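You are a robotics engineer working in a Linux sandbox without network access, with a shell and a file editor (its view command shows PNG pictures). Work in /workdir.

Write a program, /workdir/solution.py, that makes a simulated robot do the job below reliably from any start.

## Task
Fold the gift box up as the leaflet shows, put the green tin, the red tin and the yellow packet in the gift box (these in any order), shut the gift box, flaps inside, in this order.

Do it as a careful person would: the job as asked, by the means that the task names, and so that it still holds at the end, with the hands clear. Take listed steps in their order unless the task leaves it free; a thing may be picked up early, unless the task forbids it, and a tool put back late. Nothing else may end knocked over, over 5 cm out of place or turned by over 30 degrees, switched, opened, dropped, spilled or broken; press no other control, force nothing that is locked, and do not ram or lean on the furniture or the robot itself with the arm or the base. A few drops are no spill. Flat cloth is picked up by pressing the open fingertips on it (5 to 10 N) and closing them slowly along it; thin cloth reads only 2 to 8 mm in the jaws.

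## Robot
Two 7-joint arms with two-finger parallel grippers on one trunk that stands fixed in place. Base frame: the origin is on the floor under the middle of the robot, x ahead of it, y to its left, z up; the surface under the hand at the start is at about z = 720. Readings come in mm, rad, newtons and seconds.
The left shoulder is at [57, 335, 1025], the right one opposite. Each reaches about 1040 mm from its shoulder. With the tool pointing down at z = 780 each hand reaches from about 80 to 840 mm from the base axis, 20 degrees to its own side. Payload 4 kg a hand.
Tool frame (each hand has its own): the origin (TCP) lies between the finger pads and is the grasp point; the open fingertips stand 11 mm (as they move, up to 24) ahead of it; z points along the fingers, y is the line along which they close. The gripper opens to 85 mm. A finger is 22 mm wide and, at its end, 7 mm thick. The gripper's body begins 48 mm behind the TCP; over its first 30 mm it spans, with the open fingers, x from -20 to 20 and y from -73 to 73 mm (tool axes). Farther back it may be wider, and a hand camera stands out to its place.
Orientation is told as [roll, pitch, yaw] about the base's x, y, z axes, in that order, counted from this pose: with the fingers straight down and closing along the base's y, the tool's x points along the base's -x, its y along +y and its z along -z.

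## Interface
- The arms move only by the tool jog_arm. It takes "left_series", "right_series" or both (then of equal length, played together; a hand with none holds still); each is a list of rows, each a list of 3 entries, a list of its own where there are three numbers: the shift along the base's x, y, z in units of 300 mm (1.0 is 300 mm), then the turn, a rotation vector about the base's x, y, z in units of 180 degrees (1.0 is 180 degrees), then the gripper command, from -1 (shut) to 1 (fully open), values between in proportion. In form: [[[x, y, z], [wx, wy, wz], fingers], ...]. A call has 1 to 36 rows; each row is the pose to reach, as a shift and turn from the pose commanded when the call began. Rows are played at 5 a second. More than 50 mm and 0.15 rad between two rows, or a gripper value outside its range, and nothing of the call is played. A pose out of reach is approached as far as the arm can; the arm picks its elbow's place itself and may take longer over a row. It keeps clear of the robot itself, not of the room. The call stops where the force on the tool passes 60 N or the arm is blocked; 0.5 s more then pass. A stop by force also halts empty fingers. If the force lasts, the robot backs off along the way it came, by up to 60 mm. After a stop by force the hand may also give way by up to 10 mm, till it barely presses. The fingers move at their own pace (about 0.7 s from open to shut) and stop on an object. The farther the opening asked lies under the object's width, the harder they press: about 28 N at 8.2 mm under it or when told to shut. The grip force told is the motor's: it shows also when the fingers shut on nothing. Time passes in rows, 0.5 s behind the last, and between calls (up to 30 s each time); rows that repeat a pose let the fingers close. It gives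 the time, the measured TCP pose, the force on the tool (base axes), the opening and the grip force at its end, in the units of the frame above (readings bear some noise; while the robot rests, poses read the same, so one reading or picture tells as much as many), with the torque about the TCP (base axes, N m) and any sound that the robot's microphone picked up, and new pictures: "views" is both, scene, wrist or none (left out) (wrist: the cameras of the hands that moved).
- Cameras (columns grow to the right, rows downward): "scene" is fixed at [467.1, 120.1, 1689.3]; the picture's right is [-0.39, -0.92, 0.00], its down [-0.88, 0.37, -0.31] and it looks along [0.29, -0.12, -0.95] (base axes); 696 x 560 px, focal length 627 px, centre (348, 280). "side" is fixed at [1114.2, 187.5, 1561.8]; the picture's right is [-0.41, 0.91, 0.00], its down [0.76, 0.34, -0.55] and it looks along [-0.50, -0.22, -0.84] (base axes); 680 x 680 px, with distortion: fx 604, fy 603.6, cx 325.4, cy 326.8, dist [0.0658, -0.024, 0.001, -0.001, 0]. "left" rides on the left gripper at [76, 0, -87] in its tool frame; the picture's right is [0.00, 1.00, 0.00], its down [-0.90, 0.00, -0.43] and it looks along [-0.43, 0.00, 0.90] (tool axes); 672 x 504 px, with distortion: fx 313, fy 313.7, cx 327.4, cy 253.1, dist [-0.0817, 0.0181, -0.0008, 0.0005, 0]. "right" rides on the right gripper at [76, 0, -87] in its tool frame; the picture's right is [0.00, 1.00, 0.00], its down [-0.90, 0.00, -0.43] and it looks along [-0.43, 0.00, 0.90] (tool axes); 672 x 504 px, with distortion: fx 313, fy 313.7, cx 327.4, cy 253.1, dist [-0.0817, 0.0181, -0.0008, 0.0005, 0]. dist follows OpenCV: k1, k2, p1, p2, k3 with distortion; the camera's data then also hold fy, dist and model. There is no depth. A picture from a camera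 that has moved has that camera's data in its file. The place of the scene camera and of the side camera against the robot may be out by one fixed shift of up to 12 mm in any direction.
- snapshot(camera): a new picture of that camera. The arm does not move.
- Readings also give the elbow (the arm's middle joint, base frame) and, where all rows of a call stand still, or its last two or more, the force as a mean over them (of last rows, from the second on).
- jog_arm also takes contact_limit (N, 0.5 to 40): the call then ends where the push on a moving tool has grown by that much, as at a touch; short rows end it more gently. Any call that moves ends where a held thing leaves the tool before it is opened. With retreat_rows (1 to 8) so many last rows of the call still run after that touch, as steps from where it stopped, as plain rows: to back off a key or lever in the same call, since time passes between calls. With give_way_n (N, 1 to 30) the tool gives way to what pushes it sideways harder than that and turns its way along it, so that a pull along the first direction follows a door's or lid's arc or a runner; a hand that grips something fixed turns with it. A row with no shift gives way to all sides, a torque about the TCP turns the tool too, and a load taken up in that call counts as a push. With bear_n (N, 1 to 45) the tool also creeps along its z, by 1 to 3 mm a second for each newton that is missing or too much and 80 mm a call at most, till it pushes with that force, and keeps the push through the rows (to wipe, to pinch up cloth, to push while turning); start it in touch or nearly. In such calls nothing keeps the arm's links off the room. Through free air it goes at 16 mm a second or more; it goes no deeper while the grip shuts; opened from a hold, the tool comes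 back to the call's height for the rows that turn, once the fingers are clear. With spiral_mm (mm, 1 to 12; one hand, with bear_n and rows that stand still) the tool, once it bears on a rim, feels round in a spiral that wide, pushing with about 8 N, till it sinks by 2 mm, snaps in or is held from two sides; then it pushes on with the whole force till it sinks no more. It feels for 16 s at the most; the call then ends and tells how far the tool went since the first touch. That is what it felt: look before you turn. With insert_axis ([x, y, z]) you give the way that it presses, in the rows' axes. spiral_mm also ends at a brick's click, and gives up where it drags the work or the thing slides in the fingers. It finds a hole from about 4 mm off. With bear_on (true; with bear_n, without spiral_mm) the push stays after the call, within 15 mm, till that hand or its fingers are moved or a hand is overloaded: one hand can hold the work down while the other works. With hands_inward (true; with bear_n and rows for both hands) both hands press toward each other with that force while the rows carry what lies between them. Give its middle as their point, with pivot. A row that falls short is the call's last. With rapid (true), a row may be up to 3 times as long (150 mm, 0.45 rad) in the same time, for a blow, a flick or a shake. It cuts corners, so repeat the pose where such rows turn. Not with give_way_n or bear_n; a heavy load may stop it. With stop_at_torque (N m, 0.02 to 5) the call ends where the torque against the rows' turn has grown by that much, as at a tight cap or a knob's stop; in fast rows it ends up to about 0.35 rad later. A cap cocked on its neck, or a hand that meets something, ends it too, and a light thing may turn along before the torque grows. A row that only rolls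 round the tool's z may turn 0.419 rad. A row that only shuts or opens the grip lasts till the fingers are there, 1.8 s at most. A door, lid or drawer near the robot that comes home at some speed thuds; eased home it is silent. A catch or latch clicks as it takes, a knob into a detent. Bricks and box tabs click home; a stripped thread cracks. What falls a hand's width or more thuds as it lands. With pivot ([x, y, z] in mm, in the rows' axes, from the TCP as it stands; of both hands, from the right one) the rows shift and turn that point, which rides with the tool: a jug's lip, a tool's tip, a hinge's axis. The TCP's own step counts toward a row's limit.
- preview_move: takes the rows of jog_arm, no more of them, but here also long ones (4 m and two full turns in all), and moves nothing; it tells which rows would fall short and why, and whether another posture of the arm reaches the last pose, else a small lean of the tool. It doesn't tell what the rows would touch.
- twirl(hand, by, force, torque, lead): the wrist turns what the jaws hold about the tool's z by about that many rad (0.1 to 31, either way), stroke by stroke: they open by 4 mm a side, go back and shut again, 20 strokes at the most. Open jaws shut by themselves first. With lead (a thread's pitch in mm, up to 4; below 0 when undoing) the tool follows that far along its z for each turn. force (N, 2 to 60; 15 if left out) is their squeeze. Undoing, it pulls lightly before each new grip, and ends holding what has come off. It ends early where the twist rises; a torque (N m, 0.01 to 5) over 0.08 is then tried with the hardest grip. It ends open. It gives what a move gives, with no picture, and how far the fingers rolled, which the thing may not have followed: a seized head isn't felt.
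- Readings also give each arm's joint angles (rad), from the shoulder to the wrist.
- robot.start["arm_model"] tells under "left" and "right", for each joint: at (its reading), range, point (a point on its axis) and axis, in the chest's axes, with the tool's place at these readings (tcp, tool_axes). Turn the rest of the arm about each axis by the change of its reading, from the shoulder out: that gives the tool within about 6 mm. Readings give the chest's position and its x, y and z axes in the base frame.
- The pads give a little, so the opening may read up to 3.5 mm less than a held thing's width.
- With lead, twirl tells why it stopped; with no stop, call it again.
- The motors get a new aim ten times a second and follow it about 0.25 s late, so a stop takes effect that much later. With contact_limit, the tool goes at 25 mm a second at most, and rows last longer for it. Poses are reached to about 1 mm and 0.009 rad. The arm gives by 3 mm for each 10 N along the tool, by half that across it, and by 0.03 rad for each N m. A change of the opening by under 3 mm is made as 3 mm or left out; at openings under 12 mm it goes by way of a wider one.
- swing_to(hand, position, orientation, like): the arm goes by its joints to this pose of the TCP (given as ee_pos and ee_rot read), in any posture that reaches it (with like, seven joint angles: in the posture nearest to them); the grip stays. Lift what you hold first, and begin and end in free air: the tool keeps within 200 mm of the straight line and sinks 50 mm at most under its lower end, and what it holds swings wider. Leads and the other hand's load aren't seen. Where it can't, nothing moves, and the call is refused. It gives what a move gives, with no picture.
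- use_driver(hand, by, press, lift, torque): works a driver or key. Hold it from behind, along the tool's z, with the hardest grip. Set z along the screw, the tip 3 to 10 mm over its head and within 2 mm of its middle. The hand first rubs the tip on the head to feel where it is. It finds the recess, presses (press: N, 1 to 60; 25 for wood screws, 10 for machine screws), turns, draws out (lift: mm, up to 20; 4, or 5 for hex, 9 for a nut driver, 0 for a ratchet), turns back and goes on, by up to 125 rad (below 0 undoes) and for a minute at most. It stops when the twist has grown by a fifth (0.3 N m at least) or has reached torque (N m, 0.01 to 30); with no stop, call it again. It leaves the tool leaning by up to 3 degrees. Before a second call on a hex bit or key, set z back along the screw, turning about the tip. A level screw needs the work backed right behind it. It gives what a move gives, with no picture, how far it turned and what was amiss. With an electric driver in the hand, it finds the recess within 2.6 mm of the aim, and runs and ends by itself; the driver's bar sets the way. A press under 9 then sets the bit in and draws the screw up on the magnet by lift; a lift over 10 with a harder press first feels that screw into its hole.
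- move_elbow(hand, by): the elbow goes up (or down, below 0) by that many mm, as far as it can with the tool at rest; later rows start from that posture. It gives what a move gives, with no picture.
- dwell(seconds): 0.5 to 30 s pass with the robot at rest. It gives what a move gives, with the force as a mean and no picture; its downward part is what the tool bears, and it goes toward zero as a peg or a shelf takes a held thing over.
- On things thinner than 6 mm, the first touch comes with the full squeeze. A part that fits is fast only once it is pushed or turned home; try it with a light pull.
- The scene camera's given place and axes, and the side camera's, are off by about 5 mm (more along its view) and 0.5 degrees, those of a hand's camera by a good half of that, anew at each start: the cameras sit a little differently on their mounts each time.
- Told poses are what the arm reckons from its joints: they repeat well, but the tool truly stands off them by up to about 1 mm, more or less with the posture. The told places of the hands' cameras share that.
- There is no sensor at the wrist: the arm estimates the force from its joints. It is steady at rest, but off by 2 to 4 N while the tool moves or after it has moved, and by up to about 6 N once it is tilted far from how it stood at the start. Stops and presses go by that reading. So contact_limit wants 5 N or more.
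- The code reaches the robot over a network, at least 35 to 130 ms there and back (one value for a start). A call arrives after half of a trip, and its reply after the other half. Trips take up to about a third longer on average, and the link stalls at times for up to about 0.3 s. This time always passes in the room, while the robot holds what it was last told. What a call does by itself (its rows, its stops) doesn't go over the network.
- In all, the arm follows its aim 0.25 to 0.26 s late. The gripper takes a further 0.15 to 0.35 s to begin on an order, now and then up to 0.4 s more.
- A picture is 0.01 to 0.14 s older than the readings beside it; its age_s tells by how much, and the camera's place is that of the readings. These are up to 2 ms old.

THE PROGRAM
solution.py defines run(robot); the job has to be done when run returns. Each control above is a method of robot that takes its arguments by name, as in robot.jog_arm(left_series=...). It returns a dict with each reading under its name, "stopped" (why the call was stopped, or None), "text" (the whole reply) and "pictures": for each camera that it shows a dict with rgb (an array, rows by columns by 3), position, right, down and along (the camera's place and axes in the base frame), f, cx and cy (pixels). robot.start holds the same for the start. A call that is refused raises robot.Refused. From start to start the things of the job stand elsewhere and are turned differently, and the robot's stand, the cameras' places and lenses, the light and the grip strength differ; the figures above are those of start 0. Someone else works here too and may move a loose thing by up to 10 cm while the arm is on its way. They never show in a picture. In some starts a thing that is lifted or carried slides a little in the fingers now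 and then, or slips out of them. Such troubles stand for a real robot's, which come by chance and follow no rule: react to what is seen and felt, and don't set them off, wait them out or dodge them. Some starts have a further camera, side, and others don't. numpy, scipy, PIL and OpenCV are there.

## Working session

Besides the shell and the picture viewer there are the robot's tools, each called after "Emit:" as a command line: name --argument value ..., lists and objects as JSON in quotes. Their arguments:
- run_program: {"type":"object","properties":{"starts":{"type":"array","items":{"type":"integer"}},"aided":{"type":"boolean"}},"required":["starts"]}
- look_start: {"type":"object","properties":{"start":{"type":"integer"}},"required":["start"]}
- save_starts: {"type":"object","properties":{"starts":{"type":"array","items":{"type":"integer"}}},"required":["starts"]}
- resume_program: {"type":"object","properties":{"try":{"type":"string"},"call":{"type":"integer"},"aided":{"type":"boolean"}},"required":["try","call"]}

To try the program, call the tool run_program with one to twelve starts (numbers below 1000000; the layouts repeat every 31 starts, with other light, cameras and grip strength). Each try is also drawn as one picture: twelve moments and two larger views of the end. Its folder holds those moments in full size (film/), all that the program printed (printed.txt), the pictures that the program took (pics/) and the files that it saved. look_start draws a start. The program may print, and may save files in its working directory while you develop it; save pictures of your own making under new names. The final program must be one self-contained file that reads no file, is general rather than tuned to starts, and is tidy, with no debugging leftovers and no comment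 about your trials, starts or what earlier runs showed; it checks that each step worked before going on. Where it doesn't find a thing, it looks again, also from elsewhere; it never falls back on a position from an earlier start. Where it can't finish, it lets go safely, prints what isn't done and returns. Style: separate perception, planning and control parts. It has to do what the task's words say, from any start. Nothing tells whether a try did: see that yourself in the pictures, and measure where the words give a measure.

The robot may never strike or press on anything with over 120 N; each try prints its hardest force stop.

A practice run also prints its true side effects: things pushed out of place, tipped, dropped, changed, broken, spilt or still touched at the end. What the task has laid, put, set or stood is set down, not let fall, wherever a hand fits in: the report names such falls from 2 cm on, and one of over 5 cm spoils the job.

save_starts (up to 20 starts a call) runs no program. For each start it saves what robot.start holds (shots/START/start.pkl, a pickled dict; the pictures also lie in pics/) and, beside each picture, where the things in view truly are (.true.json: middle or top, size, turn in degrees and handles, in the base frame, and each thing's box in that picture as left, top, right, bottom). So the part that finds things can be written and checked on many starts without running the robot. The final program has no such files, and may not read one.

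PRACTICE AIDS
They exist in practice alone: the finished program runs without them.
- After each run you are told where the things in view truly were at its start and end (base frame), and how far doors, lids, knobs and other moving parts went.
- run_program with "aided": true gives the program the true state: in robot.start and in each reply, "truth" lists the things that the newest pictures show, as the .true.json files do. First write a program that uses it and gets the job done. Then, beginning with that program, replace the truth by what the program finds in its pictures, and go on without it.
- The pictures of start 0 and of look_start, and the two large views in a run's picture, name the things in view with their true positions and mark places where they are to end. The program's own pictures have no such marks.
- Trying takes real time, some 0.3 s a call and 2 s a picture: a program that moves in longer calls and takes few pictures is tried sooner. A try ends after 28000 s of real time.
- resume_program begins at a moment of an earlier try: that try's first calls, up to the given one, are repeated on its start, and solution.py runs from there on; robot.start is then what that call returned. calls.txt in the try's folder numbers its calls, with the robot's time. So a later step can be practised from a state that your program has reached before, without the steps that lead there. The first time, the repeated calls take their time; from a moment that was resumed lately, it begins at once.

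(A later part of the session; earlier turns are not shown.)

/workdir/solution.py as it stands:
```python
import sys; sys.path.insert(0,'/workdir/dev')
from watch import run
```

```bash
cd /workdir; sed -n 980,1460p final.py
```

```text
    def entry(self):
        return self.at(*self.start(), 50, 75)

    def bend(self):
        return ([self.at(*self.start(), width) for width in (50, 35, 20, 8, 0, 0, 0, 0)]
                + [self.at(*angles, 0) for angles in np.linspace(self.start(), (55, 112), 12)])

    def release(self):
        return [self.at(35, 108, width) for width in (0, 30, 60, 60, 60)] + [raised(self.at(35, 108, 60), 60)]

    def outline(self):
        return [self.entry(), self.at(*self.start(), 50), self.at(55, 112, 0), self.release()[-1]]

    def shapes(self):
        return [self.shape(55, 112)]


class Tucking:
    """Poses that swing an ear into the box, then squeeze it toward its side wall.

    The first stroke pushes low with a flat pad, or else the side wall gives before the ear does.
    """

    def __init__(self, box, name, camera, lean):
        self.name, self.angle = name, 150.0
        self.found = box.crease(name)[0] + 50 * box.crease(name)[1]
        self.box = box.folded({PANELS[name].parent: 90, name: 0})
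        origin, self.out, self.inward = self.box.crease(name)
        self.origin = vec(*origin[:2], TABLE)
        self.rot = tool(camera * self.out, camera * lean)

    def place(self, out, inward, height, width):
        return pose(self.origin + out * self.out + inward * self.inward + height * UP, self.rot, width)

    def swung(self, angle, width=22.0):
        """The outer finger's pad on the ear."""
        return self.place(44 * cosd(angle) + HALF * sind(angle) + PAD,
                          44 * sind(angle) - HALF * cosd(angle) + width / 2, 12, width)

    def squeezed(self, angle, slack):
        """The inner finger on the ear, and the outer one slack off the side wall."""
        gap = HALF + PAD * abs(sind(angle)) + 6.5 * abs(cosd(angle))
        pad = 43 * sind(angle) - gap * cosd(angle) - 6.5
        width = float(np.clip(pad + HALF + slack, 15, 80))
        return self.place(43 * cosd(angle) + gap * sind(angle), pad - width / 2, 25, width)

    def entry(self):
        return self.place(56, min((self.found - self.origin) @ self.inward, 0), 12, 50)

    def bend(self):
        return ([self.swung(0, 35)] + [self.swung(a) for a in range(0, 81, 8)]
                + [self.place(75, 50, 20, 30), self.place(75, -12, 25, 35)]
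                + [self.squeezed(a, np.interp(a, (115, 145), (35, 0))) for a in np.arange(20, self.angle + 1, 10)])

    def release(self):
        back = [self.squeezed(a, np.interp(a, (70, 100), (15, 0))) for a in np.arange(self.angle, 59, -10)]
        return back + [raised(back[-1], 45)]

    def outline(self):
        return [self.entry(), self.swung(80), self.place(75, 50, 20, 30), self.squeezed(90, 35),
                self.squeezed(120, 30), self.squeezed(self.angle, 0), self.release()[-1]]

    def shapes(self):
        return [self.box.folded({self.name: a}) for a in (45, 90, 135)]


class Rolling:
    """Poses that scoop the front wall up with one finger, then pinch the inner wall down against it.

    The tabs drag over the floor to their slots. That takes the whole grip, so the inner finger goes
    down past the wall's free edge and pushes on the edge itself.
    """

    ALONG = -12.0
    DOUBLED = 9.6
    PALM_LEAN = 52.0

    def __init__(self, box, lean):
        self.box, self.lean = box, lean
        self.side = box.way(-1, 0)

    def shape(self, front, roll):
        inner = min(roll, 80 + roll / 18)
        return self.box.folded({"front": front, "top": roll - inner, "inner": inner})

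    def between(self, outer, inner, lean=0.0):
        """The pose with one fingertip at each of two points."""
        ahead = np.cross(unit(inner - outer), self.box.way(1, 0))
        rot = np.column_stack([self.side, np.cross(ahead, self.side), ahead])
        return pose((inner + outer) / 2, turn(rot[:, 1], lean) @ rot, np.linalg.norm(inner - outer))

    def on_front(self, front, height=33.0):
        return self.shape(front, 0).point("front", self.ALONG, -76.5 - height, -HALF)

    def scoop(self, outer, width=84.0):
        return self.between(outer, outer + width * (cosd(56) * self.box.way(0, 1) + sind(56) * UP))

    def pinch(self, roll):
        """The inner finger stays near the free edge, where it has the most leverage."""
        inner = self.shape(90, roll).point("inner", self.ALONG, -136.3 - np.interp(roll, (70, 85), (33, 41)), -HALF)
        outer = self.on_front(90, min(33, inner[2] - TABLE - HALF))
        return raised(self.between(outer, inner, self.lean * ramp(roll, 90, 130)), -5 * ramp(roll, 80, 110))

    def astride(self, height, width, lean=None):
        """The outer finger flat on the front wall, and the fingers' lowest corners at a height over the box's floor."""
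        lean = self.lean if lean is None else lean
        outer = self.on_front(90, HALF + height + PAD * sind(lean))
        return *self.between(outer, outer + self.box.way(0, max(width, self.DOUBLED)), lean)[:2], width

    def pressed(self, height, width=0.0):
        """The hand lies so far over that its palm bears on the wall's top."""
        return self.astride(height, width, self.PALM_LEAN)

    def low(self):
        return self.scoop(self.box.point("base", self.ALONG, -76.5 - 58, 12))

    def entry(self):
        position, rot, width = self.low()
        return position - 35 * rot[:, 2], rot, width

    def bend(self):
        return ([self.low()] + [self.scoop(self.on_front(front)) for front in range(30, 91, 10)]
                + [self.scoop(self.on_front(90), width) for width in (75, 65, 58, 58)]
                + [self.pinch(roll) for roll in range(70, 141, 5)]
                + [self.astride(height, 39) for height in (12, 8, 4, 0, -2)]
                + [self.astride(-1, width) for width in (35, 31, 26, 21, 15, 0, 0, 0, 0)])

    def lean_over(self):
        return [self.astride(0, 0, lean) for lean in np.linspace(self.lean, self.PALM_LEAN, 12)]

    def release(self):
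        return [self.pressed(8, 11)] + [self.pressed(14, 30)] * 3 + [self.pressed(75, 30)]

    def outline(self):
        return [self.entry(), self.scoop(self.on_front(90)), self.pinch(125), self.astride(0, 46), self.pressed(5)]

    def shapes(self):
        return [self.shape(90, roll) for roll in (75, 135)]


def on_face(box, name, depth, rot, width):
    """The pose in which the fingertips bear on a panel's outer face, so far from its crease."""
    origin, way, normal = box.crease(name)
    return pose(origin + depth * way - (HALF + PAD * abs(rot[:, 0] @ normal)) * normal, rot, width)


class Erecting:
    """Poses that lift the lid by its overhanging flap till the back wall stands."""

    def __init__(self, box):
        self.box = box
        self.out = box.way(0, 1)
        self.rot = tool(self.out, 35)

    def shape(self, back):
        give = ramp(back, 0, 12)
        return self.box.folded({"back": back, "lid": 9 * give, "flap": self.box.angles["flap"] + 8 * give})

    def at(self, back, gap=0.0):
        position, rot, width = on_face(self.shape(back), "flap", 18, self.rot, 40)
        return position + gap * self.out, rot, width

    def entry(self):
        return self.at(0, 35)

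    def bend(self):
        return [self.at(0, 5), self.at(0, -2)] + [self.at(back) for back in (2, 4, 7, 10, *range(15, 91, 5))]

    def release(self):
        return [self.at(back) for back in range(85, 34, -10)] + [self.at(35, 60)]

    def outline(self):
        return [self.entry(), self.at(45), self.at(90), self.at(35, 60)]

    def shapes(self):
        return [self.shape(back) for back in (45, 90)]


class Shutting:
    """Poses that shut the lid. The right hand brings it over, and backs the box while the left one tucks the flap in."""

    FLAP = 27.0                         # how far from its crease the flap is pushed

    def __init__(self, box):
        self.box = box
        self.front = tool(box.way(0, -1), 25)

    def shape(self, lid, flap=None):
        return self.box.folded({"back": 90, "lid": lid, "flap": flap or self.box.angles["flap"]})

    def behind(self, upper, lower):
        """The right hand with one fingertip at each of two points."""
        side = self.box.way(-1, 0)
        ahead = np.cross(unit(lower - upper), self.box.way(1, 0))
        rot = np.column_stack([side, np.cross(ahead, side), ahead])
        return pose((upper + lower) / 2, rot, np.linalg.norm(upper - lower))

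    def under(self, back, depth, width, gap=0.0):
        """The upper finger alone on the lid, which is still in line with the back wall."""
        upper = self.box.folded({"back": back, "lid": 0}).point("lid", 0, 129.5 + depth, -HALF - 7) + gap * self.box.way(0, 1)
        return self.behind(upper, upper + width * (sind(25) * self.box.way(0, 1) - cosd(25) * UP))

    def astride(self, lid):
        """One finger on the lid and one behind the back wall."""
        shape = self.shape(lid)
        upper = shape.point("lid", 0, 129.5 + 48, -HALF)
        lower = shape.point("back", 0, 76.5 + 35, -HALF - 14 * (1 - ramp(lid, 5, 40)))
        return self.behind(upper, lower)

    def on_wall(self):
        """The left hand's fingertips on the front wall's top."""
        return pose(self.box.point("base", 0, -71, 58), self.front, 0, (-PAD, 0))

    def on_flap(self, lid, flap, gap=0.0):
        position, rot, width = on_face(self.shape(lid, flap), "flap", self.FLAP, self.front, 0)
        return position - gap * rot[:, 2], rot, width

    def on_lid(self, lid, gap=0.0):
        return raised(on_face(self.shape(lid), "lid", 118, self.front, 0), gap)

    def entry(self):
        return self.under(self.box.angles["back"] - 3, 125, 12, 70)

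    def bring_over(self):
        return ([self.entry()] + [self.under(back, np.interp(back, (40, 90), (125, 70)), np.interp(back, (50, 90), (12, 50)))
                                  for back in np.linspace(self.box.angles["back"], 90, 12)]
                + [self.astride(lid) for lid in (*range(10, 51, 5), 50)])

    def to_flap(self, now):
        position, rot = now
        flap = self.box.angles["flap"]
        return ([(position + 2 * UP, rot, 0)] + [(position - back * rot[:, 2], rot, 0) for back in (20, 85)]
                + [self.on_flap(48, flap, 35), self.on_flap(48, flap, 5)])

    def tuck(self):
        return [{"left": [self.on_flap(lid, flap)] * 3, "right": [self.astride(lid)] * 3}
                for lid, flap in ((50, 72), (53, 90), (57, 108), (62, 122), (67, 124), (72, 120), (78, 112))]

    def off_flap(self):
        return [self.on_flap(78, 100), self.on_flap(78, 85), self.on_flap(78, 85, 60)]

    def press_home(self):
        return {"left": [self.on_lid(78, 25)] + [self.on_lid(lid) for lid in (78, 85, 91, 91)],
                "right": [self.astride(lid) for lid in (78, 78, 78, 78, 82, 87, 87)]}

    def right_off(self):
        position, rot, width = self.astride(87)
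        return [(position - back * rot[:, 2], rot, width + 15) for back in (15, 80)]

    def left_off(self):
        return [self.on_lid(88), self.on_lid(84), self.on_lid(80, 80)]


class Sliding:
    """Poses that pinch a standing wall and slide the box to a goal. It first goes away from the items' board."""

    def __init__(self, box, wall, goal, camera_side):
        self.wall, self.camera_side = wall, camera_side
        self.stages = [box.placed(box.x + k * (goal.x - box.x), box.y + (k if goal.y > box.y else min(1, 2 * k)) * (goal.y - box.y),
                                  box.yaw + k * wrap(goal.yaw - box.yaw)) for k in np.linspace(0, 1, 11)]

    def pinch(self, box, width):
        origin, up, normal = box.crease(self.wall)
        side = np.cross(normal, up) * np.sign(np.cross(normal, up) @ self.camera_side)
        return pose(origin + 26 * up, np.column_stack([side, np.cross(-up, side), -up]), width)

    def entry(self):
        return self.pinch(self.stages[0], 50)

    def grasp(self):
        return [self.pinch(self.stages[0], width) for width in (35, 20, 8, 0, 0, 0, 0)]

    def carry(self):
        return [self.pinch(stage, 0) for stage in self.stages]

    def release(self):
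        poses = [self.pinch(self.stages[-1], width) for width in (0, 20, 30, 30, 30)]
        return poses + [raised(poses[-1], 60)]


class Carrying:
    """Poses that take an item by its sides and set it down on the box's floor."""

    LIFT = 72.0

    def __init__(self, item, box, spot, side, lean):
        self.item, self.box = item, box
        bite = (3 + PAD * sind(lean)) * UP
        self.tips = item.position + bite, box.floor(*spot) + bite
        self.rots = tool(side, -lean), tool(box.way(-1, 0), -lean)

    def at(self, part, height, slack):
        """The pose at this part of the way, with the fingers so much wider than the item."""
        rot = Rotation.from_rotvec(part * rotvec(self.rots[1] @ self.rots[0].T)).as_matrix() @ self.rots[0]
        tip = self.tips[0] + part * (self.tips[1] - self.tips[0]) + height * UP
        return pose(tip, rot, self.item.width + max(slack, 0))[0], rot, self.item.width + slack

    def entry(self):
        return self.at(0, 0, 22)

    def grasp(self):
        return [self.at(0, 0, slack) for slack in (10, 0, -10, -10, -10, -10)]

    def carry(self):
        return [self.at(0, 15, -10)] + [self.at(part, self.LIFT, -10) for part in np.linspace(0, 1, 7)]

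    def lower(self, part):
        return [self.at(part, height, -10) for height in (self.LIFT, 40, 15, 5, -0.5, -0.5)]

    def release(self, part):
        return [self.at(part, 0, 9)] * 4 + [self.at(part, 25, 9), self.at(part, self.LIFT, 9)]

    def outline(self):
        return [self.entry(), *self.carry(), self.at(1, 0, 9)]


class Nudging:
    """Poses that push an item along with two fingers."""

    def __init__(self, item, goal, side, lean):
        self.item, self.goal = item, vec(*goal[:2], item.position[2])
        self.way = unit(self.goal - item.position)
        self.rot = tool(side * self.way, side * lean)
        self.width = 20.0 if item.round else 36.0
        self.behind = item.reach(self.way) - 2 * item.round + PAD + 14 * np.tan(np.radians(max(lean, 0)))
        self.bite = 3 + PAD * abs(sind(lean))

    def at(self, position, gap=0.0, height=0.0):
        return pose(position - (self.behind + gap) * self.way + (self.bite + height) * UP, self.rot, self.width)

    def entry(self):
        return self.at(self.item.position, 7)

    def push(self):
        return [self.at(self.goal)] * 2

    def release(self):
        return [self.at(self.goal, 5), self.at(self.goal, 5, 70)]

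    def outline(self):
        return [self.entry(), self.at(self.goal)]


def fits_inside(box, hand_pose):
    """Whether both fingers find room between the box's walls."""
    position, rot, width = hand_pose
    return all((abs(box.local(position + side * (width / 2 + 13) * rot[:, 1])[:2]) < (72, 60)).all() for side in (1, -1))


def work_places(edge, items):
    """Where the box is folded, and where it is filled and shut: near the table's edge, clear of the items' board."""
    row = max((a.position - b.position for a in items for b in items), key=np.linalg.norm)
    nearest = min(item.position[1] for item in items)
    board = nearest - 50 * abs(unit(row)).sum()
    x = max(edge + 90, 482)
    return Box(x, min(-220, board - 238), 180), Box(x, min(-70, board - 100, nearest - 165), 180)


def within_reach(hand, arm, poses):
    """Whether one posture of the arm serves for all the poses."""
    if max(stretch(hand, p) for p in poses) > REACH + 10:
        return False
    joints = arm.posture(*poses[0][:2])
    for position, rot, _ in poses:
        joints, miss = arm.solve(position, rot, joints, 0)
        if miss > 1 or abs(arm.strain(joints)).max() > 0.96:
            return False
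    return True


def easy_turn(hand, arm, hand_pose):
    """The pose, turned a little if the wrist's roll would be at its limit."""
    position, rot, width = hand_pose
    options = [(position, turn(UP, angle) @ rot, width) for angle in (0, 20, -20)]
    return next((option for option in options if within_reach(hand, arm, [option])), hand_pose)


def viewpoint(hand, spot, camera_side):
    return above(hand, (spot, tool(camera_side), 85.0), OVERVIEW)


def viewpoints(box, side):
    """Poses from which the hands' cameras see the box from two opposite corners."""
    box = box.placed(box.x, box.y, 180 + np.clip(wrap(box.yaw - 180), -40, 40))
    return {"left": viewpoint("left", box.floor(0, -130), box.way(side, 0)),
            "right": viewpoint("right", box.floor(0, 200), box.way(-side, 0))}


def share_work(arms, plans, spots, tried):
    """Picks the plan, the hand for it and the other hand's hold that leave the most room.

    tried are the ranks of plans that have failed; others are preferred to them.
    Returns the choice's merit, the plan's rank, the working hand and the holding pose.
    """
    best, holds = (-np.inf, None, None, None), {}
    for (rank, plan), hand in product(enumerate(plans), HANDS):
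        costs = [1.5 * rank + 8 * tried.count(rank) + 2 * order + (0.3 * plan.lever(spot) if isinstance(plan, Raising) else 0)
                 for order, spot in enumerate(spots)]
        work = plan.outline()
        work = [above(hand, work[0]), *work, above(hand, work[-1])]
        if best[0] > 48 - min(costs) or not all(within_reach(hand, arms[hand], path) for path in (work, work[:2] + plan.bend())):
            continue
        work += [p for end in (work[0], work[-1]) for p in straight(end, parked(hand, end), 6)[:4]]
        worker, card = joined([balls(hand, p) for p in work]), joined([card_balls(box) for box in plan.shapes()])
        for order, cost in enumerate(costs):
            if best[0] < 48 - cost:
                if (hand, order) not in holds:
                    holds[hand, order] = Holds(other(hand), arms[other(hand)], spots[order])
                merit, touch = holds[hand, order].best(worker, card)
                best = max(best, (merit - cost, rank, hand, touch), key=lambda choice: choice[0])
    return best


# ----------------------------------------------------------------------------
# Control
# ----------------------------------------------------------------------------
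class Hands:
    """Moves the two hands through poses given as (position, rotation, opening)."""

    def __init__(self, robot):
        self.robot = robot
        self.reading = robot.start
        self.arms = {hand: Arm(robot.start, hand) for hand in HANDS}
        self.aim = {hand: (*self.measured(hand), round(self.opening(hand))) for hand in HANDS}

    def measured(self, hand):
        return measured_pose(self.reading, hand)

    def force(self, hand):
        return vec(*self.reading[hand + "_contact_force"])

    def opening(self, hand):
        return self.reading[hand + "_width"]

    def call(self, control, **arguments):
        try:
            self.reading = control(**arguments)
        except self.robot.Refused as refusal:
            raise Trouble(str(refusal)) from refusal

    def rows(self, hand, poses, step, spin):
        rows = [self.aim[hand]]
        for goal in poses:
            need = max(np.linalg.norm(goal[0] - rows[-1][0]) / step, np.linalg.norm(rotvec(goal[1] @ rows[-1][1].T)) / spin)
            rows += straight(rows[-1], goal, int(np.ceil(max(need, 1) - 1e-6)))
        return rows[1:]

    def play(self, rows):
        """One call. Returns how many rows were played, and what ended the call early, if anything."""
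        series = {}
        for hand, part in rows.items():
            position, rot, _ = self.aim[hand]
            series[hand + "_series"] = [[((p - position) / 300).tolist(), (rotvec(r @ rot.T) / np.pi).tolist(),
                                         float(np.clip(w / 42.5 - 1, -1, 1))] for p, r, w in part]
        self.call(self.robot.jog_arm, **series)
        reason = self.reading["stopped"] or next((line for line in self.reading["text"].splitlines()
                                                  if "short by" in line), None)
        last = re.search(r"row (\d+)", reason or "")
        played = int(last.group(1)) if last else len(part)
        self.aim.update({hand: part[played - 1] for hand, part in rows.items()})
        if reason:
            for hand in HANDS if self.reading["stopped"] else rows:
                self.aim[hand] = (*self.measured(hand), self.aim[hand][2])
        return played, reason

    def move(self, paths, step=40.0, spin=0.13, may_stop=False):
        """Plays one path a hand. Returns whether they were played to their end.

        Card that slips between the fingers, or a pose that is missed by little, does not end the paths.
        """
        setbacks, still = 0, {hand: self.aim[hand] for hand in HANDS if hand not in paths}
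        while True:
            rows = {hand: self.rows(hand, poses, step, spin) for hand, poses in paths.items()}
            total = max(map(len, rows.values()))
            size = min(total, 36, int(3.0 / spin))
            played, reason = self.play({hand: (r + r[-1:] * total)[:size] for hand, r in rows.items()})
            if reason:
                setbacks += 1
                short = re.search(r"short by ([\d.]+) mm and ([\d.]+) rad", reason)
                slight = "left the tool" in reason or short and float(short[1]) < 4 and float(short[2]) < 0.15
```

```bash
cd /workdir; sed -n 1460,1960p final.py
```

```text
                slight = "left the tool" in reason or short and float(short[1]) < 4 and float(short[2]) < 0.15
                if may_stop and not short:
                    return False
                if not slight or setbacks > 12:
                    raise Trouble(reason)
                for hand, aim in still.items():
                    self.restore(hand, aim)
            if played >= total:
                return True
            paths = {hand: r[played:] or r[-1:] for hand, r in rows.items()}

    def restore(self, hand, aim):
        """A stop leaves both hands slack. This makes one push as it did before."""
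        for _ in range(4):
            if np.linalg.norm(self.aim[hand][0] - aim[0]) > 1:
                self.play({hand: self.rows(hand, [aim], 10, 0.1)})

    def press(self, hand, goal, newtons, rest):
        """Goes down to a pose that lies in the work, then corrects it till the hand pushes straight down that hard."""
        self.move({hand: [goal]}, step=6)
        for _ in range(3):
            missing = newtons * UP - (self.force(hand) - rest)
            if np.linalg.norm(missing) < 5:
                break
            position = self.measured(hand)[0]
            give = position - self.aim[hand][0] + np.clip(0.6 * missing, -10, 10)
            give *= min(1.0, 29 / np.linalg.norm(give))
            self.move({hand: [(position - give, *goal[1:])]}, step=6)

    def wait(self, seconds):
        self.call(self.robot.dwell, seconds=seconds)

    def rise(self, hand):
        if self.aim[hand][0][2] < TRAVEL - 1:
            self.move({hand: [above(hand, self.aim[hand])]})

    def swing(self, hand, position, rot):
        """Goes by the joints to a pose, into a posture that suits it."""
        orientation = Rotation.from_matrix(rot @ TOOL_DOWN).as_euler("xyz")
        self.call(self.robot.swing_to, hand=hand, position=position.tolist(), orientation=orientation.tolist(),
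                  like=self.arms[hand].posture(position, rot).tolist())
        if self.reading["stopped"]:
            self.aim[hand] = (*self.measured(hand), self.aim[hand][2])
            raise Trouble(self.reading["stopped"])
        self.aim[hand] = (position, rot, self.aim[hand][2])

    def straight_way(self, hand, goal):
        """The joint angles in which a straight move to goal would end, or None if that way isn't free."""
        arm, joints = self.arms[hand], vec(*self.reading[hand + "_joint angles"])
        body = balls(other(hand), self.aim[other(hand)])
        for step in self.rows(hand, [goal], 50, 0.25):
            joints, miss = arm.solve(*step[:2], joints, 0)
            if miss > 1 or abs(arm.strain(joints)).max() > 0.97 or clearance(balls(hand, step), body) < 25:
                return None
        return joints

    def hover(self, hand, goal, height=TRAVEL):
        """Rises, travels and stops above a pose."""
        self.rise(hand)
        goal = above(hand, goal, height)
        joints = self.straight_way(hand, goal)
        if joints is not None and abs(joints - self.arms[hand].posture(*goal[:2])).max() < 0.5:
            self.move({hand: [goal]})
            return
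        try:
            self.swing(hand, *goal[:2])
        except Trouble:
            self.park(hand)
            self.swing(hand, *goal[:2])
        self.aim[hand] = goal

    def park(self, hand):
        self.rise(hand)
        goal = parked(hand, self.aim[hand])
        if np.linalg.norm(goal[0] - self.aim[hand][0]) < 10:
            return
        if self.straight_way(hand, goal) is None:
            self.swing(hand, *easy_turn(hand, self.arms[hand], goal)[:2])
        else:
            self.move({hand: [goal]})

    def withdraw(self, hand, wider):
        """Comes off whatever the hand touches, wherever it stands."""
        position, rot = self.measured(hand)
        width = min(self.opening(hand) + wider, 85)
        if position[2] < TRAVEL - 20:
            self.move({hand: [(position, rot, width)] * 4 + [(position - 30 * rot[:, 2] + 30 * UP, rot, width)]}, step=15)
        self.park(hand)


class Lookout:
    """Takes the hands' cameras to where they see what is wanted."""

    def __init__(self, hands, eyes):
        self.hands, self.eyes = hands, eyes
        self.sightings = []

    @property
    def box(self):
        return self.eyes.known

    def look_from(self, poses):
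        hands = self.hands
        poses = {hand: easy_turn(hand, hands.arms[hand], goal) for hand, goal in poses.items()}
        for hand in sorted(poses, key=lambda hand: hands.aim[hand][0][2]):
            if clearance(balls(hand, poses[hand]), balls(other(hand), hands.aim[other(hand)])) < 50:
                hands.park(other(hand))
            hands.hover(hand, poses[hand], OVERVIEW)
        hands.move({hand: [goal] for hand, goal in poses.items()})
        return self.eyes.views()

    def survey(self):
        """Finds the flat blank and the items, and calibrates the cameras."""
        for _ in range(4):
            rough, first = self.eyes.blank(), self.eyes.views()
            looks = [first] + [self.look_from(viewpoints(rough, side)) for side in (-1, 1)]
            if self.eyes.calibrate(rough, looks):
                return [self.item(name, sum(looks, [])) for name in Item.SIZES]
            for hand in HANDS:
                self.hands.park(hand)
        raise Trouble("the blank is not to be seen")

    def expect(self, place):
        """The box is next looked for at this place."""
        self.eyes.known = self.box.placed(place.x, place.y, place.yaw)

    def inspect(self, creases=()):
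        """Looks the box over with both hands free, from further corners if that leaves doubt."""
        earlier = []
        for side in (1, -1, 1, -1, 1):
            aimed = self.box
            views = self.look_from(viewpoints(aimed, side))
            sure, centred = self.eyes.read_box(earlier + views, creases), self.box.near(aimed, 40, 15)
            if sure and centred:
                return self.box
            earlier = views if centred and not earlier else []
        raise Trouble("the box is not clearly seen")

    def confirm(self):
        """Looks again before a hand comes down."""
        if not self.eyes.unmoved():
            raise Trouble("the box has been moved")

    def item(self, name, views=None):
        """Finds an item. If it is not in view, the hands look where it was last, then all over the table."""
        spots = [item.position for item in self.sightings if item.name == name][-1:]
        spots += [vec(self.eyes.edge + x, y, TABLE) for y in (250, 0, -300) for x in (100, 280)]
        item = self.eyes.item(name, views)
        while not item and spots:
            spot = spots.pop(0)
            hand = HANDS[int(spot[1] < -150)]
            self.hands.park(other(hand))
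            item = self.eyes.item(name, self.look_from({hand: viewpoint(hand, spot, -X)}))
        if not item:
            raise Trouble(f"the {name} is not to be seen")
        self.sightings.append(item)
        return item


class Folder:
    """The hand movements that fold the box. Each begins and ends with both hands free."""

    def __init__(self, hands, lookout):
        self.hands, self.lookout = hands, lookout
        self.holder = None
        self.tried = []

    def hold(self, hand, touch, newtons=34):
        """Presses the card straight down with shut fingers."""
        self.hands.hover(hand, touch)
        self.lookout.confirm()
        self.holder = hand
        self.hands.move({hand: [raised(touch, 70), raised(touch, 8)]})
        self.hands.press(hand, raised(touch, -0.45 * newtons), newtons, self.hands.force(hand))

    def let_go(self):
        """The working hand goes out of the way, then the holding one lifts off."""
        hands, hand = self.hands, self.holder
        hands.park(other(hand))
        now = (*hands.measured(hand), hands.aim[hand][2])
        hands.move({hand: [raised(now, 2), raised(now, 12), raised(now, 70)]})
        self.holder = None
        hands.rise(hand)

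    def back_off(self):
        """Takes both hands away after a mishap, the working one first."""
        holder, self.holder = self.holder, None
        for hand in 2 * sorted(HANDS, key=lambda hand: hand == holder):
            try:
                self.hands.withdraw(hand, 0 if hand == holder else 20)
            except Trouble:
                pass

    def come_down(self, hand, entry):
        self.hands.hover(hand, entry)
        self.lookout.confirm()
        self.hands.move({hand: [raised(entry, 70)] * 3 + [entry]})

    def pick_edge(self, hand, plan):
        """Takes a flat edge up on a finger, pushing it hard enough to keep it there. Returns the way on."""
        if plan.found() > 16:
            return plan.arc(max(plan.found() - 15, plan.first()), plan.angle)
        hands, inward = self.hands, plan.PRELOAD
        hands.move({hand: plan.approach()}, step=4)
        rest = hands.force(hand)
        hands.move({hand: [plan.at_edge(inward, plan.ON_TABLE)]}, step=4)
        inward += np.clip(0.5 * (12 - (hands.force(hand) - rest) @ plan.out), -2, 6)
        hands.move({hand: plan.hand_over(inward)})
        inward += np.clip(0.5 * (9 - (hands.force(hand) - rest) @ plan.out), 0, 4)
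        shift = (plan.PRELOAD - inward) * plan.out
        return [(position + shift, *rest) for position, *rest in plan.bend()]

    def choose(self, plans, spots):
        box = self.lookout.box
        return share_work(self.hands.arms, plans(box), [box.floor(*spot) for spot in spots], self.tried)

    def take_places(self, plans, spots):
        """One hand holds the box at one of the spots, the other goes to begin one of the plans. Returns the latter two."""
        _, rank, hand, touch = self.choose(plans, spots)
        if touch is None:
            raise Trouble("there is no way to hold the box while folding it")
        plan = plans(self.lookout.box)[rank]
        self.hands.park(hand)
        self.hold(other(hand), touch)
        self.tried.append(rank)
        self.come_down(hand, plan.entry())
        return hand, plan

    def fold(self, plans, spots, seconds=12):
        """Bends a crease, keeps it bent for some seconds so that it sets, and lets it spring back."""
        hands = self.hands
        hand, plan = self.take_places(plans, spots)
        hands.move({hand: self.pick_edge(hand, plan) if isinstance(plan, Raising) else plan.bend()}, spin=0.08)
        hands.wait(seconds)
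        hands.move({hand: plan.release()})
        self.let_go()

    def draw_nearer(self, x):
        """Pushes the flat blank toward the robot till its base is at x."""
        hands, hand, box = self.hands, "right", self.lookout.box
        distance = (x - box.x) / box.way(1, 0)[0]
        for lean, camera in product((10, 20, 30), (1, -1)):
            plan = Drawing(box, camera, lean)
            if distance > 15 and within_reach(hand, hands.arms[hand], plan.push(distance)):
                hands.park(other(hand))
                self.come_down(hand, plan.entry())
                hands.move({hand: plan.push(distance)}, step=10)
                self.lookout.expect(Box(*box.floor(distance, 0)[:2], box.yaw))
                self.lookout.inspect()
                return

    def fold_side(self, name, nearest=None):
        """If the blank lies too far off for a firm hold, it is first drawn nearer, up to x = nearest."""
        def plans(box):
            return [Raising(box, name, 156, offset, pitch) for pitch in (20, 5, -5) for offset in (0, -35, 35)]

        sign = 1 if name.startswith("near") else -1
        spots = [(u * sign, v) for u in (-15, -45) for v in (0, -40, 40)]
        if nearest and self.choose(plans, spots)[0] < 35:
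            self.draw_nearer(nearest)
        self.fold(plans, spots)

    def fold_ear(self, name):
        u = -30 if name.startswith("near") else 30
        spots = [(u, 0), (u, -40)] if "back" in name else [(u, 30), (u, -10), (1.6 * u, -40)]
        self.fold(lambda box: [Tucking(box, name, camera, lean) for lean in (0, 10, 20) for camera in (1, -1)], spots, 10)

    def curl_front(self):
        """The front wall is held down meanwhile, or else its crease might give in place of the top one."""
        self.fold(lambda box: [Curling(box, pitch, camera) for pitch in (20, 30) for camera in (1, -1)], [(0, -88)], 8)

    def lift_front(self):
        self.fold(lambda box: [Lifting(box, camera, lean) for lean in (0, 15, 30) for camera in (1, -1)], [(0, 35)], 5)

    def roll_front(self):
        """Rolls the inner wall over and presses its tabs home."""
        hands = self.hands
        hand, plan = self.take_places(lambda box: [Rolling(box, lean) for lean in (15, 30)], [(0, 35)])
        rest = hands.force(hand)
        hands.move({hand: plan.bend()}, spin=0.08)
        for height in (5, 10):
            if hands.opening(hand) > 12:
                hands.move({hand: [plan.astride(height, 0)] * 3})
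        if hands.opening(hand) > 20:
            raise Trouble("the inner wall does not come down")
        hands.move({hand: plan.lean_over()}, spin=0.08)
        hands.press(hand, plan.pressed(-12), 32, rest)
        hands.move({hand: plan.release()})
        self.let_go()

    def fold_wing(self, name):
        u = -25 if name.startswith("near") else 25
        self.fold(lambda box: [Raising(box, name, 168, 0, pitch) for pitch in (20, 5, -5)],
                  [(u, 205), (1.8 * u, 190), (1.8 * u, 160)])

    def fold_flap(self):
        self.fold(lambda box: [Raising(box, "flap", 100, 0, pitch) for pitch in (20, 5, -5)],
                  [(0, 170), (0, 150)])

    def erect_back(self):
        self.fold(lambda box: [Erecting(box)], [(0, 0), (0, -20)], 6)

    def slide(self, hand, wall, goal, camera_side):
        hands, plan = self.hands, Sliding(self.lookout.box, wall, goal, camera_side)
        hands.park(other(hand))
        self.come_down(hand, plan.entry())
        hands.move({hand: plan.grasp()})
        hands.move({hand: plan.carry()}, step=20)
        hands.move({hand: plan.release()})
        self.lookout.expect(goal)

    def shut(self):
        hands, plan = self.hands, Shutting(self.lookout.box)
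        hands.park("right")
        self.hold("left", plan.on_wall(), 20)
        hands.hover("right", plan.entry())
        hands.move({"right": plan.bring_over()}, spin=0.08)
        hands.move({"left": plan.to_flap(hands.measured("left"))})
        self.holder = None
        for stage in plan.tuck():
            hands.move(stage)
        hands.move({"left": plan.off_flap()})
        hands.move(plan.press_home(), step=20)
        hands.wait(10)
        hands.move({"right": plan.right_off()})
        hands.move({"left": plan.left_off()}, step=10)


class Packer:
    """The left hand's movements that fill the box."""

    HAND = "left"
    SLOTS = {"green tin": (-43, 39), "red tin": (-43, -23), "yellow packet": (30, 2)}
    LANDING = (5, 2)

    def __init__(self, hands, lookout):
        self.hands, self.lookout = hands, lookout

    def first_within_reach(self, plans):
        arm = self.hands.arms[self.HAND]
        return next((plan for plan in plans if within_reach(self.HAND, arm, plan.outline())), None)

    def carrying(self, item, box):
        spot = self.LANDING if item.round else self.SLOTS[item.name]
        sides = [item.position - SHOULDER[self.HAND]] if item.round else [item.long, -item.long]
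        return self.first_within_reach(Carrying(item, box, spot, side, lean) for lean in range(0, 31, 5) for side in sides)

    def nudging(self, item, box):
        goal = box.floor(*self.SLOTS[item.name])
        return self.first_within_reach(Nudging(item, goal, 1, -lean) for lean in range(0, 26, 5))

    def drawing(self, item, box):
        """Draws an item that is out of reach toward the shoulder, along its short side."""
        way = np.cross(UP, item.long)
        offset = (SHOULDER[self.HAND] - item.position) * vec(1, 1, 0)
        way = way * np.sign(way @ offset)
        goal = item.position + way * (np.linalg.norm(offset) - 670) / max(way @ unit(offset), 0.7)
        return self.first_within_reach(Nudging(item, goal, -1, lean) for lean in range(10, 51, 5))

    def choose(self, item):
        """The next move for an item. None once it lies in the box, in its place or where no finger gets at it."""
        box = self.lookout.box
        if box.holds(item.position):
            if np.linalg.norm(box.local(item.position)[:2] - self.SLOTS[item.name]) < 8:
                return None
            plan = self.nudging(item, box) if item.round else self.carrying(item, box)
            return plan if plan and fits_inside(box, plan.entry()) else None
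        plan = self.carrying(item, box) or self.drawing(item, box)
        if not plan:
            raise Trouble(f"the {item.name} is out of reach")
        return plan

    def packed(self, name):
        return self.choose(self.lookout.item(name)) is None

    def set_down(self, plan, part):
        if self.hands.move({self.HAND: plan.lower(part)}, step=12, may_stop=True):
            self.hands.move({self.HAND: plan.release(part)})
        else:
            self.hands.withdraw(self.HAND, 9)

    def carry(self, plan):
        """If the box turns out to have been moved, the item is put back."""
        hands, hand = self.hands, self.HAND
        hands.move({hand: plan.grasp()})
        if abs(hands.opening(hand) - plan.item.width) > 6:
            raise Trouble(f"the {plan.item.name} is not in the fingers")
        try:
            if not hands.move({hand: plan.carry()}, step=25, may_stop=True):
                raise Trouble(f"the {plan.item.name} was not carried to the box")
            self.lookout.confirm()
        except Trouble:
            if hands.opening(hand) > plan.item.width - 6:
                self.set_down(plan, 0)
            raise
        self.set_down(plan, 1)

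    def nudge(self, plan):
        self.hands.move({self.HAND: plan.push()}, step=8)
        self.hands.move({self.HAND: plan.release()})

    def advance(self, name):
        """One move that takes an item toward its place."""
        hands, hand = self.hands, self.HAND
        rough = self.choose(self.lookout.item(name))
        if not rough:
            return
        hands.park(other(hand))
        hands.hover(hand, rough.entry())
        plan = self.choose(self.lookout.eyes.item(name) or rough.item)
        if type(plan) is not type(rough) or np.linalg.norm(plan.entry()[0] - rough.entry()[0]) > 25:
            raise Trouble(f"the {name} is not where it was")
        hands.move({hand: [raised(plan.entry(), 65)] * 2})
        hands.move({hand: [plan.entry()]}, step=12)
        (self.carry if isinstance(plan, Carrying) else self.nudge)(plan)


class Job:
    """The steps of the job in their order, each with its check."""

    def __init__(self, robot):
        self.hands = Hands(robot)
        self.lookout = Lookout(self.hands, Eyes(robot, self.hands))
        self.folder, self.packer = Folder(self.hands, self.lookout), Packer(self.hands, self.lookout)
        self.place = self.slide = None

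    def stages(self):
        return [("fold the side walls", self.fold_sides), ("fold the front wall", self.fold_front),
                ("fold the lid", self.fold_lid), ("put the items in", self.fill), ("shut the box", self.shut)]

    def achieve(self, what, action, done, creases=()):
        """Repeats an action till it is seen to have worked. A box that has strayed is first slid back."""
        self.folder.tried = []
        for attempt in range(6 if creases else 9):
            try:
                if self.place and not self.lookout.box.near(self.place, *((8, 3) if attempt and creases else (25, 6))):
                    self.slide(self.place)
                    self.lookout.inspect()
                action()
            except Trouble as trouble:
                print(f"While trying to {what}: {trouble}")
                self.folder.back_off()
            if done(self.lookout.inspect(creases)):
                return
        raise Trouble(f"could not {what}")

    def bend(self, name, least, action, *also):
        self.achieve(f"fold the {name}", lambda: action(name), lambda box: box.angles[name] > least, (name, *also))

    def move_box(self, place, hand, wall, camera_side):
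        self.place, self.slide = None, lambda goal: self.folder.slide(hand, wall, goal, camera_side)
        self.achieve("slide the box", lambda: self.slide(place), lambda box: box.near(place, 15, 5))
        self.place = place

    def fold_sides(self):
        items = self.lookout.survey()
        place = work_places(self.lookout.eyes.edge, items)[0]
        self.bend("near side", 80, lambda name: self.folder.fold_side(name, place.x), "near back ear", "near front ear")
        self.move_box(place, "right", "near side", Y)
        self.bend("far side", 80, self.folder.fold_side, "far back ear", "far front ear")
        for name in ("near back ear", "far back ear", "far front ear", "near front ear"):
            self.bend(name, 72, self.folder.fold_ear)

    def fold_front(self):
        for what, action, done in (
                ("raise the inner wall", self.folder.curl_front, lambda box: box.angles["top"] + box.angles["inner"] > 40),
                ("raise the front wall", self.folder.lift_front, lambda box: box.angles["front"] > 16),
                ("lock the front wall", self.folder.roll_front, lambda box: box.angles["front"] > 80)):
            self.achieve(what, action, done, ("front", "top"))

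    def fold_lid(self):
        for name in Item.SIZES:
            self.lookout.item(name)
        self.move_box(work_places(self.lookout.eyes.edge, self.lookout.sightings)[1], "left", "front", -X)
        for name in ("near wing", "far wing"):
            self.bend(name, 85, self.folder.fold_wing)
        self.achieve("fold the flap", self.folder.fold_flap, lambda box: box.angles["flap"] > 42, ("flap",))
        self.achieve("raise the lid", self.folder.erect_back, lambda box: box.angles["back"] > 22, ("back",))

    def fill(self):
        for name in Item.SIZES:
            self.achieve(f"put the {name} in", lambda: self.packer.advance(name), lambda box: self.packer.packed(name))

    def shut(self):
        self.achieve("shut the lid", self.folder.shut, lambda box: box.angles["back"] + box.angles["lid"] > 170, ("back", "lid"))


def run(robot):
    job = Job(robot)
    stages = job.stages()
    try:
        while stages:
            stages[0][1]()
            stages.pop(0)
    except Trouble as trouble:
        print(f"Stopped: {trouble}. Not done: {', '.join(name for name, _ in stages)}.")
    finally:
        job.folder.back_off()
```

```bash
cd /workdir; ls runs/056_start24 runs/056_start24/film | head -50; cat dev/watch.py
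```

```text
runs/056_start24:
calls.txt
film
film.png
log.txt
pics
printed.txt
record.pkl
solution.py

runs/056_start24/film:
00_0s.png
01_237s.png
02_562s.png
03_792s.png
04_1038s.png
05_1134s.png
06_1305s.png
07_1450s.png
08_1526s.png
09_1586s.png
10_1619s.png
11_1704s.png
"""Runs final.py unchanged while logging its estimates (and the truth, when aided)."""
import sys,pickle,time,traceback; sys.path.insert(0,'/workdir'); sys.path.insert(0,'/workdir/dev')
import numpy as np, final, harness
from final import *
from harness import Spy,NAMES,SH
def logp(*a):
    with open('log.txt','a') as o: o.write('# '+' '.join(map(str,a))+'\n')
harness.print=logp
def tb(t):
    b=t.get('gift box')
    return b and Box(b['centre'][0],b['centre'][1],b['yaw'],{v:t['gift box '+k]['now'] for k,v in NAMES.items() if 'gift box '+k in t})
def pk(b): return b and (b.x,b.y,b.yaw,dict(b.angles))
def ang(b,n): return b.angles[n]+(b.angles['inner'] if n=='top' else 0)
def install(robot,side=None):
    spy=Spy(robot); S=dict(shots=0,looks=[],events=[],what='survey')
    if side is None: side=int(abs(robot.start['left_ee_pos'][0])*10)%3==0
    if not side and 'side' in spy.start['pictures']:
        spy.start=dict(spy.start,pictures={k:v for k,v in spy.start['pictures'].items() if k!='side'})
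    def save(): pickle.dump(S,open('record.pkl','wb'))
    class Cam:
        start=spy.start
        def snapshot(s,camera):
            r=spy.snapshot(camera=camera); S['shots']+=1
            S['looks'][-1]['pics'][camera]=dict({k:v for k,v in r['pictures'][camera].items() if k!='rgb'},ordinal=S['shots']); return r
    O={k:getattr(Eyes,k) for k in ('views','blank','calibrate','read_box','unmoved','item')}
    def views(s):
        if s.seen_at is s.hands.reading: return s.pictures
        s.robot=Cam(); spy.fresh=set(); L=dict(pics={},reading={k:v for k,v in s.hands.reading.items() if k not in('pictures','truth')}); S['looks'].append(L)
        V=O['views'](s); L.update(truth=dict(spy.truth),fresh=set(spy.fresh),call=spy.n)
        for v in V: v.look=len(S['looks'])-1
        return V
    def ev(s,kind,V,before,**k): S['events'].append(dict(kind=kind,what=S['what'],looks=sorted({v.look for v in V}),before=pk(before),after=pk(s.known),errors=dict(s.errors),edge=s.edge,**k)); save()
    def err(b):
        T=tb(spy.truth)
        return f'{b.x:.0f},{b.y:.0f},{b.yaw%360:.0f}'+(f' err {b.x-T.x:.1f},{b.y-T.y:.1f},{wrap(b.yaw-T.yaw):.1f}' if T else '')
    def calibrate(s,rough,looks):
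        ok=O['calibrate'](s,rough,looks); ev(s,'calibrate',sum(looks,[]),rough,ok=ok); logp('CAL',ok,list(s.errors),err(s.known or rough),'edge',s.edge)
        if not ok: print('calibration failed')
        return ok
    def read_box(s,V,creases):
        b=s.known; ok=O['read_box'](s,V,creases); ev(s,'read',V,b,creases=creases,ok=ok); T=tb(spy.truth)
        logp(f"READ e{len(S['events'])-1} [{spy.n}]",S['what'],ok,err(s.known),' '.join(f"{SH[n]}={ang(s.known,n):.0f}"+(f"/{ang(T,n):.0f}" if T else '') for n in creases))
        return ok
    def unmoved(s):
        ok=O['unmoved'](s); ev(s,'glance',s.views(),s.known,ok=ok); logp(f"GLANCE e{len(S['events'])-1}",ok,err(s.known)); return ok
    def item(s,name,views=None):
        it=O['item'](s,name,views); ev(s,'item',views or s.views(),s.known,name=name,ok=bool(it)); t=spy.truth.get(name)
        logp(f"ITEM e{len(S['events'])-1}",name,it and np.round(it.position),it and np.round(s.known.local(it.position)[:2]),*(['err',np.round(it.position-vec(*t['centre'][:2],t['foot_top_z'][0]),1)] if it and t else [])); return it
    for k in O:
        if k!='blank': setattr(Eyes,k,locals()[k])
    A=Job.achieve
    def achieve(s,what,action,done,creases=()):
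        S['what']=what; n=[0]
        def act(): n[0]+=1; logp('TRY',what,n[0],f'[{spy.n}]'); action()
        A(s,what,act,done,creases)
        if n[0]>(2 if 'tin' in what else 1): print(f'{what} x{n[0]} [{spy.n}]')
    Job.achieve=achieve
    def pr(*a): print(f'[{spy.n}]',*[str(x)[:150] for x in a]); logp(*a)
    final.print=pr
    return spy
def run(robot):
    spy=install(robot)
    try: final.run(spy)
    except Exception: print(traceback.format_exc()[-700:])
    print('cams',len(spy.start['pictures']))
```

View /workdir/runs/056_start24/film.png

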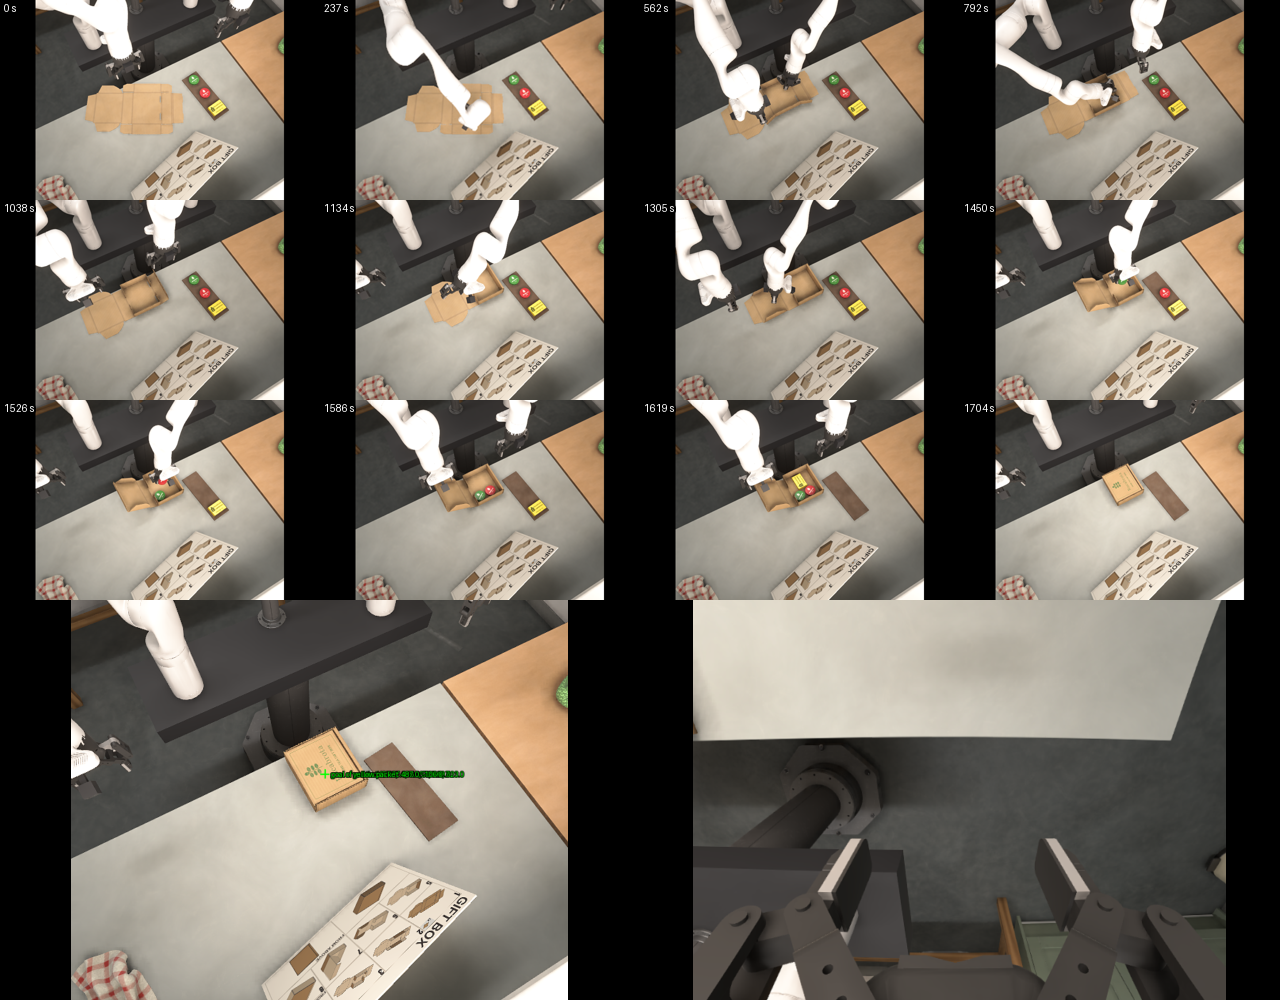

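```bash
cd /workdir; cp final.py solution.py; grep '^#' runs/056_start24/log.txt | cut -c1-170 | head -90; cat runs/056_start24/printed.txt | head
```

```text
# CAL True ['scene', 'right', 'left'] 554,-237,151 edge 388.0
# ITEM e1 green tin [538.  60. 726.] [ 157. -253.]
# ITEM e2 red tin [633.  70. 726.] [  79. -307.]
# ITEM e3 yellow packet [733.  80. 726.] [  -5. -364.]
# TRY fold the near side 1 [15]
# GLANCE e4 True 554,-237,151
# GLANCE e5 True 554,-237,151
# READ e6 [43] fold the near side True 555,-236,151 NS=-2 NBE=5 NFE=1
# TRY fold the near side 2 [43]
# GLANCE e7 True 555,-236,151
# GLANCE e8 True 555,-236,151
# READ e9 [71] fold the near side True 555,-237,151 NS=-3 NBE=5 NFE=1
# TRY fold the near side 3 [71]
# GLANCE e10 True 555,-237,151
# GLANCE e11 True 555,-237,151
# READ e12 [99] fold the near side True 558,-238,151 NS=88 NBE=-14 NFE=-15
# TRY slide the box 1 [99]
# GLANCE e13 True 558,-238,151
# READ e14 [115] slide the box True 482,-232,180 
# TRY fold the far side 1 [115]
# GLANCE e15 True 482,-232,180
# GLANCE e16 True 482,-232,180
# READ e17 [145] fold the far side True 483,-234,179 FS=90 FBE=-18 FFE=-17
# TRY fold the near back ear 1 [145]
# GLANCE e18 True 483,-234,179
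# GLANCE e19 True 483,-234,179
# READ e20 [172] fold the near back ear True 484,-235,179 NBE=85
# TRY fold the far back ear 1 [172]
# GLANCE e21 True 484,-235,179
# GLANCE e22 True 484,-235,179
# READ e23 [198] fold the far back ear True 484,-236,179 FBE=93
# TRY fold the far front ear 1 [198]
# GLANCE e24 True 484,-236,179
# GLANCE e25 True 484,-236,179
# READ e26 [223] fold the far front ear True 483,-236,179 FFE=90
# TRY fold the near front ear 1 [223]
# GLANCE e27 True 483,-236,179
# GLANCE e28 True 483,-236,179
# READ e29 [248] fold the near front ear True 483,-236,179 NFE=86
# TRY raise the inner wall 1 [248]
# GLANCE e30 True 483,-236,179
# GLANCE e31 True 483,-236,179
# READ e32 [277] raise the inner wall True 483,-237,179 front=-1 top=0
# TRY raise the inner wall 2 [277]
# GLANCE e33 True 483,-237,179
# GLANCE e34 True 483,-237,179
# READ e35 [305] raise the inner wall True 483,-237,179 front=-1 top=0
# TRY raise the inner wall 3 [305]
# GLANCE e36 True 483,-237,179
# GLANCE e37 True 483,-237,179
# READ e38 [333] raise the inner wall True 483,-238,179 front=-1 top=72
# TRY raise the front wall 1 [333]
# GLANCE e39 True 483,-238,179
# GLANCE e40 True 483,-238,179
# READ e41 [358] raise the front wall True 484,-238,178 front=28 top=73
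# TRY lock the front wall 1 [358]
# GLANCE e42 True 484,-238,178
# GLANCE e43 True 484,-238,178
# [373] heard: click, click
# READ e44 [387] lock the front wall True 483,-239,179 front=90 top=178
# ITEM e45 green tin [539.  61. 726.] [ -49. -301.]
# ITEM e46 red tin [633.  70. 726.] [-143. -312.]
# ITEM e47 yellow packet [731.  82. 726.] [-241. -327.]
# TRY slide the box 1 [387]
# GLANCE e48 True 483,-239,179
# READ e49 [403] slide the box True 483,-103,180 
# TRY fold the near wing 1 [403]
# GLANCE e50 True 483,-103,180
# GLANCE e51 True 483,-103,180
# READ e52 [433] fold the near wing True 486,-104,181 NW=97
# TRY fold the far wing 1 [433]
# GLANCE e53 True 486,-104,181
# GLANCE e54 True 486,-104,181
# READ e55 [463] fold the far wing True 486,-105,180 FW=98
# TRY fold the flap 1 [463]
# GLANCE e56 True 486,-105,180
# GLANCE e57 True 486,-105,180
# READ e58 [493] fold the flap True 487,-106,180 flap=57
# TRY raise the lid 1 [493]
# GLANCE e59 True 487,-106,180
# GLANCE e60 True 487,-106,180
# READ e61 [519] raise the lid True 487,-106,180 back=38
# TRY put the green tin in 1 [519]
# ITEM e62 green tin [538.  61. 726.] [ -52. -167.]
# ITEM e63 green tin [539.  61. 726.] [ -52. -167.]
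# GLANCE e64 True 487,-106,180
# READ e65 [539] put the green tin in True 487,-106,180 
# ITEM e66 green tin [ 481. -110.  723.] [6. 3.]
# TRY put the green tin in 2 [539]
# ITEM e67 green tin [ 481. -110.  723.] [6. 3.]
fold the near side x3 [99]
raise the inner wall x3 [333]
cams 3
```

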